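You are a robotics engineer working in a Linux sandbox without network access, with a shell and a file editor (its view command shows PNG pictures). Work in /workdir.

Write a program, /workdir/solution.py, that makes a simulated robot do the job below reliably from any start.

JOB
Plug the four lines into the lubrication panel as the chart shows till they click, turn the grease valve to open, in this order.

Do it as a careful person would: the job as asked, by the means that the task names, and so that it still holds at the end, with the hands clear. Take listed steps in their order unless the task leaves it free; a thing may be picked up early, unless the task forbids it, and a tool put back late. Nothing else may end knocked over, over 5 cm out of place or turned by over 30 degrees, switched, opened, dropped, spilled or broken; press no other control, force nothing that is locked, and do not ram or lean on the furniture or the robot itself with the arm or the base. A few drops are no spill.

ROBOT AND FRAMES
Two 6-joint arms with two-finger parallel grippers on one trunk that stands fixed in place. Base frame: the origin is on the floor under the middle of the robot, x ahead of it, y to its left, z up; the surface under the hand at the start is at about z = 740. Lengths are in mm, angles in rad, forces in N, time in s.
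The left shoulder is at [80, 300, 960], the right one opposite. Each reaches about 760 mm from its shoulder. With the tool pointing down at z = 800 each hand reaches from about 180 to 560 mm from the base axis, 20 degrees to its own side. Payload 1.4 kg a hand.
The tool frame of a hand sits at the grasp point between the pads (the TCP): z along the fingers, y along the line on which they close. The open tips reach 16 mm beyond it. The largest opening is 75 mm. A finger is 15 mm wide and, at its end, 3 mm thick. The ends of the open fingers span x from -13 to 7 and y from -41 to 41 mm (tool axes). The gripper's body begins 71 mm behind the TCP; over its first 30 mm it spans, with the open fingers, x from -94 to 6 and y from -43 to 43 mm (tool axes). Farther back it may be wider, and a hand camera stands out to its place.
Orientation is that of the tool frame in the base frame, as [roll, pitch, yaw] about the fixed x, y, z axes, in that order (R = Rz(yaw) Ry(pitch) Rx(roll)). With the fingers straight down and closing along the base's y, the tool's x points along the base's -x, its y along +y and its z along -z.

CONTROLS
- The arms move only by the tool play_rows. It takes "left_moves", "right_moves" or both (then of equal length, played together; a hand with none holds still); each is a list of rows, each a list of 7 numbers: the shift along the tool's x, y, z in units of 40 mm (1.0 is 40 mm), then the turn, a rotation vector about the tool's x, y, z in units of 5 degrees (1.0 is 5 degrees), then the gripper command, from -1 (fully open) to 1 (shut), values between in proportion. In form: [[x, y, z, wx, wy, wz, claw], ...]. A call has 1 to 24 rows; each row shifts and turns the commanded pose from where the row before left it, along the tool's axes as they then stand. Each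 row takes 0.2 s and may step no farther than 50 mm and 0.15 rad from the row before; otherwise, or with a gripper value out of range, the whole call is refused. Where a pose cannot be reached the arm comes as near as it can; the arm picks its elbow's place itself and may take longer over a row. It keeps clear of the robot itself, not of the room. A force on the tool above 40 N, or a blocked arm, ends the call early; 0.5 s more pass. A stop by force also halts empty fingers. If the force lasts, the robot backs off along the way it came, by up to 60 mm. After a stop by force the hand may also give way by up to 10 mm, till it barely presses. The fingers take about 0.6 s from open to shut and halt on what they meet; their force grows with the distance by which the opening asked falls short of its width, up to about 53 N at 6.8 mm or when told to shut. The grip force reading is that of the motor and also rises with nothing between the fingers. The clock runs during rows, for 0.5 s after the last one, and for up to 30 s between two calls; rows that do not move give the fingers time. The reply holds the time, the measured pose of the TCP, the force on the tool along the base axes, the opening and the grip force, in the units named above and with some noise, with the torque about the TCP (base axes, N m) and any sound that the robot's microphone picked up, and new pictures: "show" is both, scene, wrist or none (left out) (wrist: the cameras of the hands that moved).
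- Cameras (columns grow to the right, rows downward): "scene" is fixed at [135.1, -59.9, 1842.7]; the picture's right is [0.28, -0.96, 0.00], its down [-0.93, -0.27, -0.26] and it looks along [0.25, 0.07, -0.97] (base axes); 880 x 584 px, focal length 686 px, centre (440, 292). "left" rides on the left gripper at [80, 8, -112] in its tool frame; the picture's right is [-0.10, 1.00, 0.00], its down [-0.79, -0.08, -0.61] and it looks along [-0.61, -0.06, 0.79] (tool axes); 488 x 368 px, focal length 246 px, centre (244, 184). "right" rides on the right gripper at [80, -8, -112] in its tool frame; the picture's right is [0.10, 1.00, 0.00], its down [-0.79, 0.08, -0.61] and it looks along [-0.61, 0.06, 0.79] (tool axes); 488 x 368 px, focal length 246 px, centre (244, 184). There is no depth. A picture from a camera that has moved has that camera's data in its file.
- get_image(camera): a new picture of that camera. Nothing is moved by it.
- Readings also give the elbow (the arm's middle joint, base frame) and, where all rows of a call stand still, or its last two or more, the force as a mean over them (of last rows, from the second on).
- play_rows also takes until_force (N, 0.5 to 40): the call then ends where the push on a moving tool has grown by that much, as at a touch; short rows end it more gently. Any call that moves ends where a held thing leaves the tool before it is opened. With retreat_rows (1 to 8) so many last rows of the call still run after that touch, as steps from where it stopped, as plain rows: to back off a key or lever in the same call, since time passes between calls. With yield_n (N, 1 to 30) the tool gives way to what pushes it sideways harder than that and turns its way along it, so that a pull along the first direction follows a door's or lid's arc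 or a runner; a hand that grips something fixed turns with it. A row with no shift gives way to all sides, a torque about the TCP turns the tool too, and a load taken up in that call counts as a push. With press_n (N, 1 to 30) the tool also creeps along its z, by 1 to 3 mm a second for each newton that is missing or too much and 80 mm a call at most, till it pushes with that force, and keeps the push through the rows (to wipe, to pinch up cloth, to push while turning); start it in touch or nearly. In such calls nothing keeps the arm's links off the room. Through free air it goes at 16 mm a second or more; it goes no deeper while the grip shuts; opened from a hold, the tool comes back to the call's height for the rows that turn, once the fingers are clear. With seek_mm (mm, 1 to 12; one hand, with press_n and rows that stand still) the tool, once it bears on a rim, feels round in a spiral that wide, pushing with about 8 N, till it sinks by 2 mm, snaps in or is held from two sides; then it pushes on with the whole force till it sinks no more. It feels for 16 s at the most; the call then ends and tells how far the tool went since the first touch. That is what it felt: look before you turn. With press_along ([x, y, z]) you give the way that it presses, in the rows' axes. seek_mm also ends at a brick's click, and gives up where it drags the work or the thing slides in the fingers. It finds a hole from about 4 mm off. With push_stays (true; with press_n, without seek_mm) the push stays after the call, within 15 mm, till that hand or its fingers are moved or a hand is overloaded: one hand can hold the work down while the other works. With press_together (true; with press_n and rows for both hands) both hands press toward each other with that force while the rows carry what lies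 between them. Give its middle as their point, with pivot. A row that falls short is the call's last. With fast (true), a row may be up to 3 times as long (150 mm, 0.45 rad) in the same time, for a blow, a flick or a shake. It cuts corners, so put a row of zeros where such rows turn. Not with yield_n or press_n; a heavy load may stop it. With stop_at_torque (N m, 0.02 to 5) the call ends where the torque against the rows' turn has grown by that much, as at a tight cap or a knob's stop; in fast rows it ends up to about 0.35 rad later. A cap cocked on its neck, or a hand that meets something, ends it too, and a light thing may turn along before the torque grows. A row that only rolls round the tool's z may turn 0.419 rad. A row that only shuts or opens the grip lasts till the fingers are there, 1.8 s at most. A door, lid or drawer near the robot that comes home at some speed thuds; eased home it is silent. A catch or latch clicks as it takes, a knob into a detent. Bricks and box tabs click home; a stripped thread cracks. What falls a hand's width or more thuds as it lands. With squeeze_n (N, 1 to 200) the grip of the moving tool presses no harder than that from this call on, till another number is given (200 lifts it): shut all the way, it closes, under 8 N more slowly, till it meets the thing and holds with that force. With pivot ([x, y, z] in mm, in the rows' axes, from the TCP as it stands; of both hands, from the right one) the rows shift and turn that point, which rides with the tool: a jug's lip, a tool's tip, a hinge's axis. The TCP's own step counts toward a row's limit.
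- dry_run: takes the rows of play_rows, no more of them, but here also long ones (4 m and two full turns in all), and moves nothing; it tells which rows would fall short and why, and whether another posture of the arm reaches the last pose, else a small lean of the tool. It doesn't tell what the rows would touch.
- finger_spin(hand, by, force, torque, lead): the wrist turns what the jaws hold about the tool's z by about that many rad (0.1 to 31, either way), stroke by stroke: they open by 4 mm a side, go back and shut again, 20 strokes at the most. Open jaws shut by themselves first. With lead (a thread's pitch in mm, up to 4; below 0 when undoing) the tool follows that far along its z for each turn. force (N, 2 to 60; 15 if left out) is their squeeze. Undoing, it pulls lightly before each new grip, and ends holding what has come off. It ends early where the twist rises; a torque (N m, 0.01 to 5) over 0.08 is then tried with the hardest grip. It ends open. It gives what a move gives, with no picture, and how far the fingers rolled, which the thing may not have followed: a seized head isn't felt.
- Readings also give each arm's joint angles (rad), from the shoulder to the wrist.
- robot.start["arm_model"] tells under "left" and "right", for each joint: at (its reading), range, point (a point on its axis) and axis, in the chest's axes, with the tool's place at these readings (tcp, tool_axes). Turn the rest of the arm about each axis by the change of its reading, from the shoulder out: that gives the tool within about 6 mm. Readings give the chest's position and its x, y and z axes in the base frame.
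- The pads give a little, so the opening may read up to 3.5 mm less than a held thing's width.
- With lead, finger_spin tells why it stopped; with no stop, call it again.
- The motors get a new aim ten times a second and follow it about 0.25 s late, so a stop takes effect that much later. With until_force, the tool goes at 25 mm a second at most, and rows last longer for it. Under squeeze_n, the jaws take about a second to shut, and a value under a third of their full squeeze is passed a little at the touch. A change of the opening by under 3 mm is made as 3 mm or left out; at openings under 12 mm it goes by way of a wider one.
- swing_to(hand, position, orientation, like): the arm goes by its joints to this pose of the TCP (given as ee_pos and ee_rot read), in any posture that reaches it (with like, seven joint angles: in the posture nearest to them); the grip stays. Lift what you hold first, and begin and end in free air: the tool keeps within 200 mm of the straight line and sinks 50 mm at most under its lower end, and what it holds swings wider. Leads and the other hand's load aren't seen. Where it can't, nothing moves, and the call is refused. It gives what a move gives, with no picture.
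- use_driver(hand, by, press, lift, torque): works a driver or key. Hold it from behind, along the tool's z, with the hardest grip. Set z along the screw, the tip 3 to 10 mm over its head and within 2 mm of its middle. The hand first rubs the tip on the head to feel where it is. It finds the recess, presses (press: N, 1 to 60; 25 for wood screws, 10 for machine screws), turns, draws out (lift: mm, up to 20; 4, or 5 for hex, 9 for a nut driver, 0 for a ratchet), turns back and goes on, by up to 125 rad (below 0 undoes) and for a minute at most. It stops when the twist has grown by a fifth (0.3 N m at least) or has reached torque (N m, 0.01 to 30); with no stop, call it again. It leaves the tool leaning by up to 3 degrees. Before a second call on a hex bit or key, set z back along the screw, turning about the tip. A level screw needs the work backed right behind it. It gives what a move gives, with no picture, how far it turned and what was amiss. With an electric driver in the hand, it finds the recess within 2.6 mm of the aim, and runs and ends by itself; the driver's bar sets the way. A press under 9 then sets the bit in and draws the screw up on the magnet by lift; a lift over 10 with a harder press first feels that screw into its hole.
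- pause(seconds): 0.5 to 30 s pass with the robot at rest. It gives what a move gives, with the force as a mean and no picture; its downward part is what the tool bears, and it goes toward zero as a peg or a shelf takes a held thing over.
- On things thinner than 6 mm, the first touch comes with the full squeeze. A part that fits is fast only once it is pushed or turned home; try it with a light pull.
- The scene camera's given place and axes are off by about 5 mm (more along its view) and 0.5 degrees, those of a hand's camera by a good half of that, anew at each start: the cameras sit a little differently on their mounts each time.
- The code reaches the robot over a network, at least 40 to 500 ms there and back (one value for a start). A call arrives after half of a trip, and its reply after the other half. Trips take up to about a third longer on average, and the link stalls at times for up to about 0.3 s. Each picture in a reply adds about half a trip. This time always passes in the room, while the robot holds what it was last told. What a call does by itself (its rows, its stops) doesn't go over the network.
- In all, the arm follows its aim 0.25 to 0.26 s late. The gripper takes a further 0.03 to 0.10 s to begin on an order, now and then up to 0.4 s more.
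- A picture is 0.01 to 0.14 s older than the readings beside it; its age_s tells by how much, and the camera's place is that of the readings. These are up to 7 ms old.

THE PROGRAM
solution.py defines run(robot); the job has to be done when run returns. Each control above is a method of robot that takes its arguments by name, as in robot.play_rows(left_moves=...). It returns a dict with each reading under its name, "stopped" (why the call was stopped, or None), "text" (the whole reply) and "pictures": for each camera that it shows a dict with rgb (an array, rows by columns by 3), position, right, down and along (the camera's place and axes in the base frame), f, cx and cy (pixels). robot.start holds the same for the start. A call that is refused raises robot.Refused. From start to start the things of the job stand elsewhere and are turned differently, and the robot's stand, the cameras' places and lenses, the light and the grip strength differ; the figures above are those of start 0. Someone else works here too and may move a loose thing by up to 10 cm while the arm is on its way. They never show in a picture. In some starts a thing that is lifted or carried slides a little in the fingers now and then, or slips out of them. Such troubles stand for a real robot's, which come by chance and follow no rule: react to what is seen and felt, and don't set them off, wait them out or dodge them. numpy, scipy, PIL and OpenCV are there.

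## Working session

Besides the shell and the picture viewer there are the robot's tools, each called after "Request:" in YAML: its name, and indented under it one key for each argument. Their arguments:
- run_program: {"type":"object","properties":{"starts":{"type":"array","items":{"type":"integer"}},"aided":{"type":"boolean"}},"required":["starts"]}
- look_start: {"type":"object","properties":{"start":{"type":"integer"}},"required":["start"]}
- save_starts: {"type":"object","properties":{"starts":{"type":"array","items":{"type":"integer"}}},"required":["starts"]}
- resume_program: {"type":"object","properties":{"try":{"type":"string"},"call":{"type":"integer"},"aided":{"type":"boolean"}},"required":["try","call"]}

Start 0 reads:
t: 0.0
left_ee_pos: [396.5, 300.8, 888.0]
left_ee_rot: [-3.138, -0.008, -3.141]
left_ft_force: [-0.3, 0.2, -1.0]
left_moment: [-0.01, 0.03, -0.02]
left_gripper_width: 74.9
left_grasp_force: 0.0
left_joint angles: [-0.003, 0.469, 0.0, 1.611, 1.07, 1.567, -0.003]
left_elbow: [200.1, 301.1, 1195.2]
right_ee_pos: [399.3, -299.5, 887.2]
right_ee_rot: [-3.138, 0.0, -3.135]
right_ft_force: [0.5, 0.6, -0.2]
right_moment: [0.02, -0.03, -0.01]
right_gripper_width: 74.9
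right_grasp_force: 0.1
right_joint angles: [0.003, 0.473, 0.0, 1.607, 1.061, 1.574, -0.003]
right_elbow: [200.0, -299.0, 1195.0]
chest position: [0.1, 0.1, 960.0]
chest axes: [[1.0, 0.0, 0.0], [0.0, 1.0, 0.0], [0.0, 0.0, 1.0]]
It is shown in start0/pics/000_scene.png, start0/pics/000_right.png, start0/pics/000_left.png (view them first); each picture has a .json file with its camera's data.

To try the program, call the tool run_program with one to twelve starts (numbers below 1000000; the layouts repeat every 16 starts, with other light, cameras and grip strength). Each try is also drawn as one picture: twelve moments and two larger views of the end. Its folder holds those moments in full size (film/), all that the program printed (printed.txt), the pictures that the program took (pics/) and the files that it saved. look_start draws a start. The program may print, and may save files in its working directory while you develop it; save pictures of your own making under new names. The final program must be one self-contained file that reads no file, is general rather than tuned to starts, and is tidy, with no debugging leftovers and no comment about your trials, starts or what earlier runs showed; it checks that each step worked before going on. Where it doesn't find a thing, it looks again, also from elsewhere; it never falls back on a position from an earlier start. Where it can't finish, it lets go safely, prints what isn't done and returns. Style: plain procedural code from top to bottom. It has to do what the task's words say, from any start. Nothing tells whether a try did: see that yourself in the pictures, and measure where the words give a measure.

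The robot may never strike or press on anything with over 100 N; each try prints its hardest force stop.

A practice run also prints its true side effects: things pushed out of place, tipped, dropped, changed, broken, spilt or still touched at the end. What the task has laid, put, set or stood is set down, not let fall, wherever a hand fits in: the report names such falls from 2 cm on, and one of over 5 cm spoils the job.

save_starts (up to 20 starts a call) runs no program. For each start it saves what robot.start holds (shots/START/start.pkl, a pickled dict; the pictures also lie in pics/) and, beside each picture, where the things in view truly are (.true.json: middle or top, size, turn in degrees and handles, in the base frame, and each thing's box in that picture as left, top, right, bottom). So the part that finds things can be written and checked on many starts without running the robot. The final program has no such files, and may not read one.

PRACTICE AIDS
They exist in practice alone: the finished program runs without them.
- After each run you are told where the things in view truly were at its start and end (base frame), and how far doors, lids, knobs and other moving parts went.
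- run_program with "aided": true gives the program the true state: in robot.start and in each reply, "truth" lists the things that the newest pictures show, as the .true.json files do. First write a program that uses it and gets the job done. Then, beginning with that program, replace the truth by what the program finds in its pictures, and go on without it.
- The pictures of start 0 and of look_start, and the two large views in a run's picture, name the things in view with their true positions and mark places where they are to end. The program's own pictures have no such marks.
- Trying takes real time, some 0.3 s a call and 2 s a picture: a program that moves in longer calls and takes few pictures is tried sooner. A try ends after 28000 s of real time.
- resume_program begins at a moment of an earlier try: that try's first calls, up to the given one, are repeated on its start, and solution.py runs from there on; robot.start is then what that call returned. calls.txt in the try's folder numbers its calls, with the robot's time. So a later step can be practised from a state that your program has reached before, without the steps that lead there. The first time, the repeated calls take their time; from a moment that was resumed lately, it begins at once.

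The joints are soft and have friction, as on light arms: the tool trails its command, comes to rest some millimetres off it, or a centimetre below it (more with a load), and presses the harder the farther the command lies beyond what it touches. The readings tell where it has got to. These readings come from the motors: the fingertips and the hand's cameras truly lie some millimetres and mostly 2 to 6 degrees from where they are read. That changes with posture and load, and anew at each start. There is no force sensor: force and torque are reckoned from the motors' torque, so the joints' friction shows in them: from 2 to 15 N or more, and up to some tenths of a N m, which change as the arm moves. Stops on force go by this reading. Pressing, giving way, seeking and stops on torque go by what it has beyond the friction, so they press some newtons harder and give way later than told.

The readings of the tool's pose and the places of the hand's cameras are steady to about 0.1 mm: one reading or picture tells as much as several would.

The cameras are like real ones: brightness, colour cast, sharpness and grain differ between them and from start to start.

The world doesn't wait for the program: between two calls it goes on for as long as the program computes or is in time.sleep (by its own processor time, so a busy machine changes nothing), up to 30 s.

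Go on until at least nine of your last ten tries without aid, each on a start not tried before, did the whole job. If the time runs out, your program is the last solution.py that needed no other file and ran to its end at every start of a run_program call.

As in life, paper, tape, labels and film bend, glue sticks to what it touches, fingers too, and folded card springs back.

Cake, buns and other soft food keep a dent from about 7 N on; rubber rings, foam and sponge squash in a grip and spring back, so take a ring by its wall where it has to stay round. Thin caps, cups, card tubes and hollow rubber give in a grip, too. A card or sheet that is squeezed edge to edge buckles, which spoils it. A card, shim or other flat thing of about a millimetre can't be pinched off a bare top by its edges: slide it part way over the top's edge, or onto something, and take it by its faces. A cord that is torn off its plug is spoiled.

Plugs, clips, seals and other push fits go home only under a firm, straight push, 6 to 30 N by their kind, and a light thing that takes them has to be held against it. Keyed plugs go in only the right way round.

```bash
cd /workdir; ls -laR . | head -50; cat start0/pics/*.json; nproc; free -g; python3 -c "import cv2, scipy, numpy; print(cv2.__version__, scipy.__version__, numpy.__version__)"; pip list 2>/dev/null
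```

```text
.:
total 16
drwxr-xr-x  4 agent agent 4096 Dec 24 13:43 .
drwxr-xr-x 22 root  root  4096 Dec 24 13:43 ..
drwxr-xr-x  2 agent agent 4096 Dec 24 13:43 pics
drwxr-xr-x  3 agent agent 4096 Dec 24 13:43 start0

./pics:
total 8
drwxr-xr-x 2 agent agent 4096 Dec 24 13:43 .
drwxr-xr-x 4 agent agent 4096 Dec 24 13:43 ..

./start0:
total 12
drwxr-xr-x 3 agent agent 4096 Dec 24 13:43 .
drwxr-xr-x 4 agent agent 4096 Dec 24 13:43 ..
drwxr-xr-x 2 agent agent 4096 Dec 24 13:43 pics

./start0/pics:
total 1276
drwxr-xr-x 2 agent agent   4096 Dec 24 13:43 .
drwxr-xr-x 3 agent agent   4096 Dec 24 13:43 ..
-rw-r--r-- 1 agent agent    197 Jan  1  1970 000_left.json
-rw-r--r-- 1 agent agent 240300 Jan  1  1970 000_left.png
-rw-r--r-- 1 agent agent    197 Jan  1  1970 000_right.json
-rw-r--r-- 1 agent agent 264638 Jan  1  1970 000_right.png
-rw-r--r-- 1 agent agent    196 Jan  1  1970 000_scene.json
-rw-r--r-- 1 agent agent 775829 Jan  1  1970 000_scene.png
{"position": [317.2, 308.7, 1001.5], "right": [0.0959, 0.9954, -0.0054], "down": [0.7929, -0.0731, 0.605], "along": [0.6018, -0.0623, -0.7963], "f": 246.4, "cx": 244.0, "cy": 184.0, "age_s": 0.089}{"position": [320.0, -307.1, 998.6], "right": [-0.1051, 0.9945, -0.0038], "down": [0.7865, 0.0855, 0.6116], "along": [0.6086, 0.0613, -0.7911], "f": 246.4, "cx": 244.0, "cy": 184.0, "age_s": 0.091}{"position": [135.1, -59.9, 1842.7], "right": [0.2774, -0.9608, 0.0], "down": [-0.9273, -0.2677, -0.2615], "along": [0.2512, 0.0725, -0.9652], "f": 685.8, "cx": 440.0, "cy": 292.0, "age_s": 0.115}2
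               total        used        free      shared  buff/cache   available
Mem:               3           0           3           0           0           3
Swap:              0           0           0
4.12.0 1.16.1 2.3.5
```

View /workdir/start0/pics/000_scene.png

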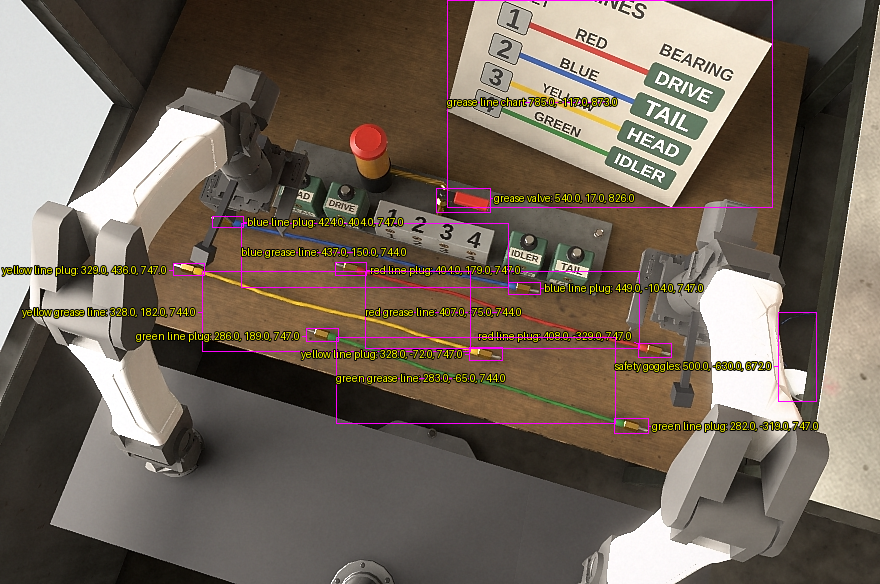

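View /workdir/start0/pics/000_right.png

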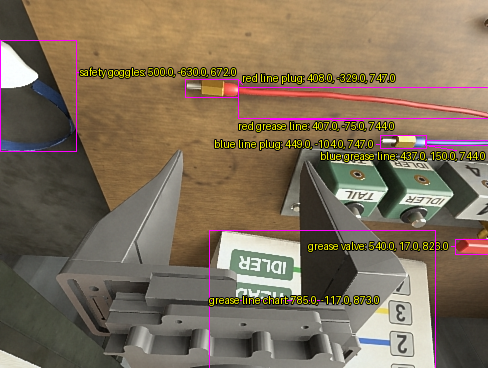

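View /workdir/start0/pics/000_left.png

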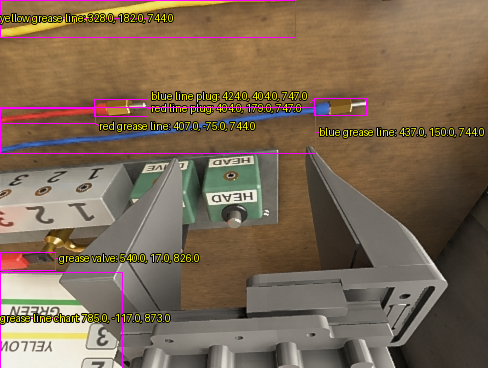

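Request:
save_starts:
  starts: [0,1,2,3,4,5,6,7,8,9,10,11,12,13,14,15]

```text
shots/0: start.pkl, pics/000_scene.true.json, pics/000_right.true.json, pics/000_left.true.json
shots/1: start.pkl, pics/000_scene.true.json, pics/000_right.true.json, pics/000_left.true.json
shots/2: start.pkl, pics/000_scene.true.json, pics/000_right.true.json, pics/000_left.true.json
shots/3: start.pkl, pics/000_scene.true.json, pics/000_right.true.json, pics/000_left.true.json
shots/4: start.pkl, pics/000_scene.true.json, pics/000_right.true.json, pics/000_left.true.json
shots/5: start.pkl, pics/000_scene.true.json, pics/000_right.true.json, pics/000_left.true.json
shots/6: start.pkl, pics/000_scene.true.json, pics/000_right.true.json, pics/000_left.true.json
shots/7: start.pkl, pics/000_scene.true.json, pics/000_right.true.json, pics/000_left.true.json
shots/8: start.pkl, pics/000_scene.true.json, pics/000_right.true.json, pics/000_left.true.json
shots/9: start.pkl, pics/000_scene.true.json, pics/000_right.true.json, pics/000_left.true.json
shots/10: start.pkl, pics/000_scene.true.json, pics/000_right.true.json, pics/000_left.true.json
shots/11: start.pkl, pics/000_scene.true.json, pics/000_right.true.json, pics/000_left.true.json
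shots/12: start.pkl, pics/000_scene.true.json, pics/000_right.true.json, pics/000_left.true.json
shots/13: start.pkl, pics/000_scene.true.json, pics/000_right.true.json, pics/000_left.true.json
shots/14: start.pkl, pics/000_scene.true.json, pics/000_right.true.json, pics/000_left.true.json
shots/15: start.pkl, pics/000_scene.true.json, pics/000_right.true.json, pics/000_left.true.json
```

```bash
cd /workdir; ls shots/0 shots/0/pics; cat shots/0/pics/000_scene.true.json; echo; python3 -c "
import pickle, numpy as np
d=pickle.load(open('shots/0/start.pkl','rb'))
for k,v in d.items():
    if k=='pictures':
        for c,p in v.items(): print(c,{a:(b.shape if hasattr(b,'shape') else b) for a,b in p.items()})
    else: print(k,':',v)
"
```

```text
shots/0:
pics
start.pkl

shots/0/pics:
000_left.json
000_left.png
000_left.true.json
000_right.json
000_right.png
000_right.true.json
000_scene.json
000_scene.png
000_scene.true.json
{"time_s": 0.0, "things": [{"name": "red grease line", "centre": [407.0, -75.0, 744.0], "corners": [[408.0, -305.0, 747.0], [404.0, 155.0, 747.0], [404.0, 155.0, 747.0], [408.0, -305.0, 747.0]], "top_z": 747.0, "box": [365, 271, 639, 348]}, {"name": "red line plug", "centre": [404.0, 179.0, 747.0], "size": [14.0, 16.0, 52.0], "yaw": 92.0, "tilt": 90, "foot_top_z": [740.0, 754.0], "box": [335, 262, 366, 275]}, {"name": "red line plug", "centre": [408.0, -329.0, 747.0], "size": [14.0, 16.0, 52.0], "yaw": 82.0, "tilt": 90, "foot_top_z": [740.0, 754.0], "box": [638, 343, 671, 357]}, {"name": "yellow grease line", "centre": [328.0, 182.0, 744.0], "corners": [[328.0, -48.0, 747.0], [329.0, 412.0, 747.0], [329.0, 412.0, 747.0], [328.0, -48.0, 747.0]], "top_z": 747.0, "box": [202, 271, 470, 351]}, {"name": "yellow line plug", "centre": [329.0, 436.0, 747.0],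 "size": [14.0, 16.0, 52.0], "yaw": 96.0, "tilt": 90, "foot_top_z": [740.0, 754.0], "box": [173, 263, 204, 275]}, {"name": "yellow line plug", "centre": [328.0, -72.0, 747.0], "size": [14.0, 16.0, 52.0], "yaw": 88.0, "tilt": 90, "foot_top_z": [740.0, 754.0], "box": [469, 347, 502, 360]}, {"name": "blue grease line", "centre": [437.0, 150.0, 744.0], "corners": [[448.0, -80.0, 747.0], [425.0, 380.0, 747.0], [425.0, 380.0, 747.0], [448.0, -80.0, 747.0]], "top_z": 747.0, "box": [241, 223, 508, 287]}, {"name": "blue line plug", "centre": [424.0, 404.0, 747.0], "size": [14.0, 16.0, 52.0], "yaw": 92.0, "tilt": 90, "foot_top_z": [740.0, 754.0], "box": [212, 216, 243, 227]}, {"name": "blue line plug", "centre": [449.0, -104.0, 747.0], "size": [14.0, 16.0, 52.0], "yaw": 92.0, "tilt": 90, "foot_top_z": [740.0, 754.0], "box": [508, 282, 540, 294]}, {"name": "green grease line", "centre": [283.0, -65.0, 744.0], "corners": [[282.0, -295.0, 747.0], [286.0, 165.0, 747.0], [286.0, 165.0, 747.0], [282.0, -295.0, 747.0]], "top_z": 747.0, "box": [336, 337, 615, 423]}, {"name": "green line plug", "centre": [286.0, 189.0, 747.0], "size": [14.0, 16.0, 52.0], "yaw": 91.0, "tilt": 90, "foot_top_z": [740.0, 754.0], "box": [306, 328, 338, 341]}, {"name": "green line plug", "centre": [282.0, -319.0, 747.0], "size": [14.0, 16.0, 52.0], "yaw": 90.0, "tilt": 90, "foot_top_z": [740.0, 754.0], "box": [614, 418, 648, 433]}, {"name": "grease valve", "centre": [540.0, 17.0, 826.0], "handles": [[540.0, 10.0, 826.0]], "moves": "turns", "axis": [0.0, 0.0, 1.0], "pivot": [540.0, 60.0, 822.0], "now": 0.0, "shut_open": [0.0, 90.0], "box": [436, 188, 490, 212]}, {"name": "safety goggles", "centre": [500.0, -630.0, 672.0], "size": [164.0, 159.0, 76.0], "yaw": -60.0, "tilt": 1, "foot_top_z": [634.0, 711.0], "box":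 [778, 312, 816, 401]}, {"name": "grease line chart", "centre": [785.0, -117.0, 873.0], "size": [420.0, 193.0, 265.0], "yaw": -99.0, "tilt": 0, "foot_top_z": [740.0, 1005.0], "box": [447, 0, 772, 207]}]}
stopped : None
text : t: 0.0
left_ee_pos: [396.5, 300.8, 888.0]
left_ee_rot: [-3.138, -0.008, -3.141]
left_ft_force: [-0.3, 0.2, -1.0]
left_moment: [-0.01, 0.03, -0.02]
left_gripper_width: 74.9
left_grasp_force: 0.0
left_joint angles: [-0.003, 0.469, 0.0, 1.611, 1.07, 1.567, -0.003]
left_elbow: [200.1, 301.1, 1195.2]
right_ee_pos: [399.3, -299.5, 887.2]
right_ee_rot: [-3.138, 0.0, -3.135]
right_ft_force: [0.5, 0.6, -0.2]
right_moment: [0.02, -0.03, -0.01]
right_gripper_width: 74.9
right_grasp_force: 0.1
right_joint angles: [0.003, 0.473, 0.0, 1.607, 1.061, 1.574, -0.003]
right_elbow: [200.0, -299.0, 1195.0]
chest position: [0.1, 0.1, 960.0]
chest axes: [[1.0, 0.0, 0.0], [0.0, 1.0, 0.0], [0.0, 0.0, 1.0]]
t : 0.0
left_ee_pos : [396.5, 300.8, 888.0]
left_ee_rot : [-3.138, -0.008, -3.141]
left_ft_force : [-0.3, 0.2, -1.0]
left_moment : [-0.01, 0.03, -0.02]
left_gripper_width : 74.9
left_grasp_force : 0.0
left_joint angles : [-0.003, 0.469, 0.0, 1.611, 1.07, 1.567, -0.003]
left_elbow : [200.1, 301.1, 1195.2]
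right_ee_pos : [399.3, -299.5, 887.2]
right_ee_rot : [-3.138, 0.0, -3.135]
right_ft_force : [0.5, 0.6, -0.2]
right_moment : [0.02, -0.03, -0.01]
right_gripper_width : 74.9
right_grasp_force : 0.1
right_joint angles : [0.003, 0.473, 0.0, 1.607, 1.061, 1.574, -0.003]
right_elbow : [200.0, -299.0, 1195.0]
chest position : [0.1, 0.1, 960.0]
chest axes : [[1.0, 0.0, 0.0], [0.0, 1.0, 0.0], [0.0, 0.0, 1.0]]
scene {'position': (3,), 'right': (3,), 'down': (3,), 'along': (3,), 'f': 685.8, 'cx': 440.0, 'cy': 292.0, 'age_s': 0.115, 'rgb': (584, 880, 3)}
right {'position': (3,), 'right': (3,), 'down': (3,), 'along': (3,), 'f': 246.4, 'cx': 244.0, 'cy': 184.0, 'age_s': 0.091, 'rgb': (368, 488, 3)}
left {'position': (3,), 'right': (3,), 'down': (3,), 'along': (3,), 'f': 246.4, 'cx': 244.0, 'cy': 184.0, 'age_s': 0.089, 'rgb': (368, 488, 3)}
arm_model : {'left': {'at': [-0.00384, 0.47019, 0.0, 1.61129, 1.06901, 1.56713, -0.00314], 'range': [[-2.58309, 3.01942], [-1.53589, 2.05949], [0.0, 0.0], [0.03491, 3.05433], [-1.53589, 1.53589], [0.03491, 3.10669], [-2.05949, 2.05949]], 'point': [[60.0, 300.0, -40.9], [80.0, 300.1, 0.0], [80.0, 300.1, 0.0], [199.6, 300.5, 235.3], [442.7, 301.5, 167.9], [481.5, 301.6, 93.5], [441.7, 301.3, 58.6]], 'axis': [[0.0, 0.0, -1.0], [-0.0039, 1.0, 0.0], [0.0, 0.0, 0.0], [-0.0039, 1.0, 0.0], [-0.0039, 1.0, 0.0], [1.0, 0.0039, -0.0091], [0.0091, 0.0037, 1.0]], 'slides': [False, False, False, False, False, False, False], 'tcp': [396.5, 300.8, -72.0], 'tool_axes': [[-1.0, -0.0007, 0.0091], [-0.0007, 1.0, -0.0037], [-0.0091, -0.0037, -1.0]]}, 'right': {'at': [0.00349, 0.47316, 0.0, 1.6078, 1.06064, 1.57429, -0.00314], 'range': [[-2.58309, 3.01942], [-1.53589, 2.05949], [0.0, 0.0], [0.03491, 3.05433], [-1.53589, 1.53589], [0.03491, 3.10669], [-2.05949, 2.05949]],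 'point': [[60.0, -300.0, -40.9], [80.0, -299.9, 0.0], [80.0, -299.9, 0.0], [200.3, -299.5, 235.0], [443.4, -298.6, 167.7], [482.9, -298.5, 93.7], [443.4, -298.8, 58.4]], 'axis': [[0.0, 0.0, 1.0], [-0.0035, 1.0, 0.0], [0.0, 0.0, 0.0], [-0.0035, 1.0, 0.0], [-0.0035, 1.0, 0.0], [-1.0, -0.0035, 0.0], [0.0, -0.0034, -1.0]], 'slides': [False, False, False, False, False, False, False], 'tcp': [399.4, -299.5, -72.6], 'tool_axes': [[-1.0, -0.0068, 0.0], [-0.0068, 1.0, -0.0034], [0.0, -0.0034, -1.0]]}}
```

View /workdir/shots/0/pics/000_scene.png

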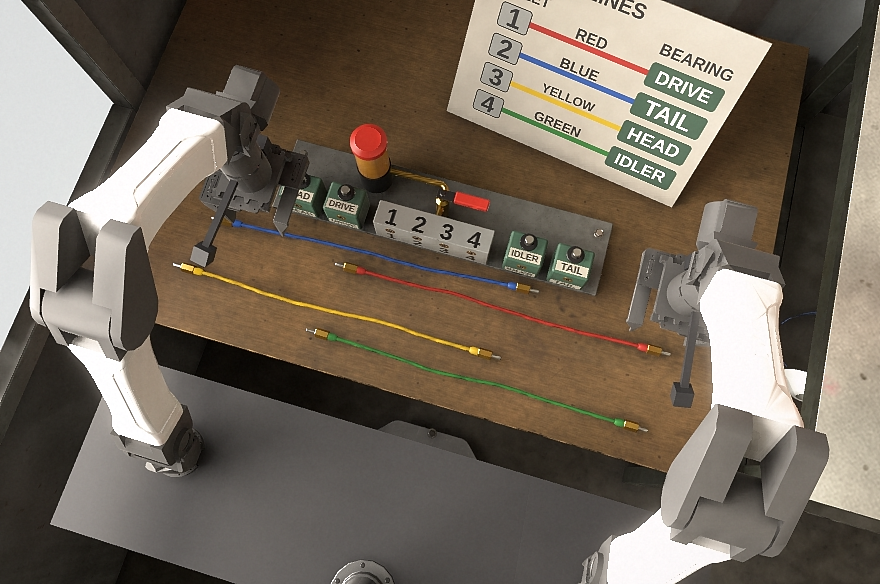

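```bash
cd /workdir; mkdir -p v; python3 -c "
from PIL import Image
for g in range(4):
    W=Image.new('RGB',(1760,1168))
    for i in range(4):
        W.paste(Image.open(f'shots/{g*4+i}/pics/000_scene.png'),((i%2)*880,(i//2)*584))
    W.save(f'v/m{g}.png')
"
```

```text
(no output)
```

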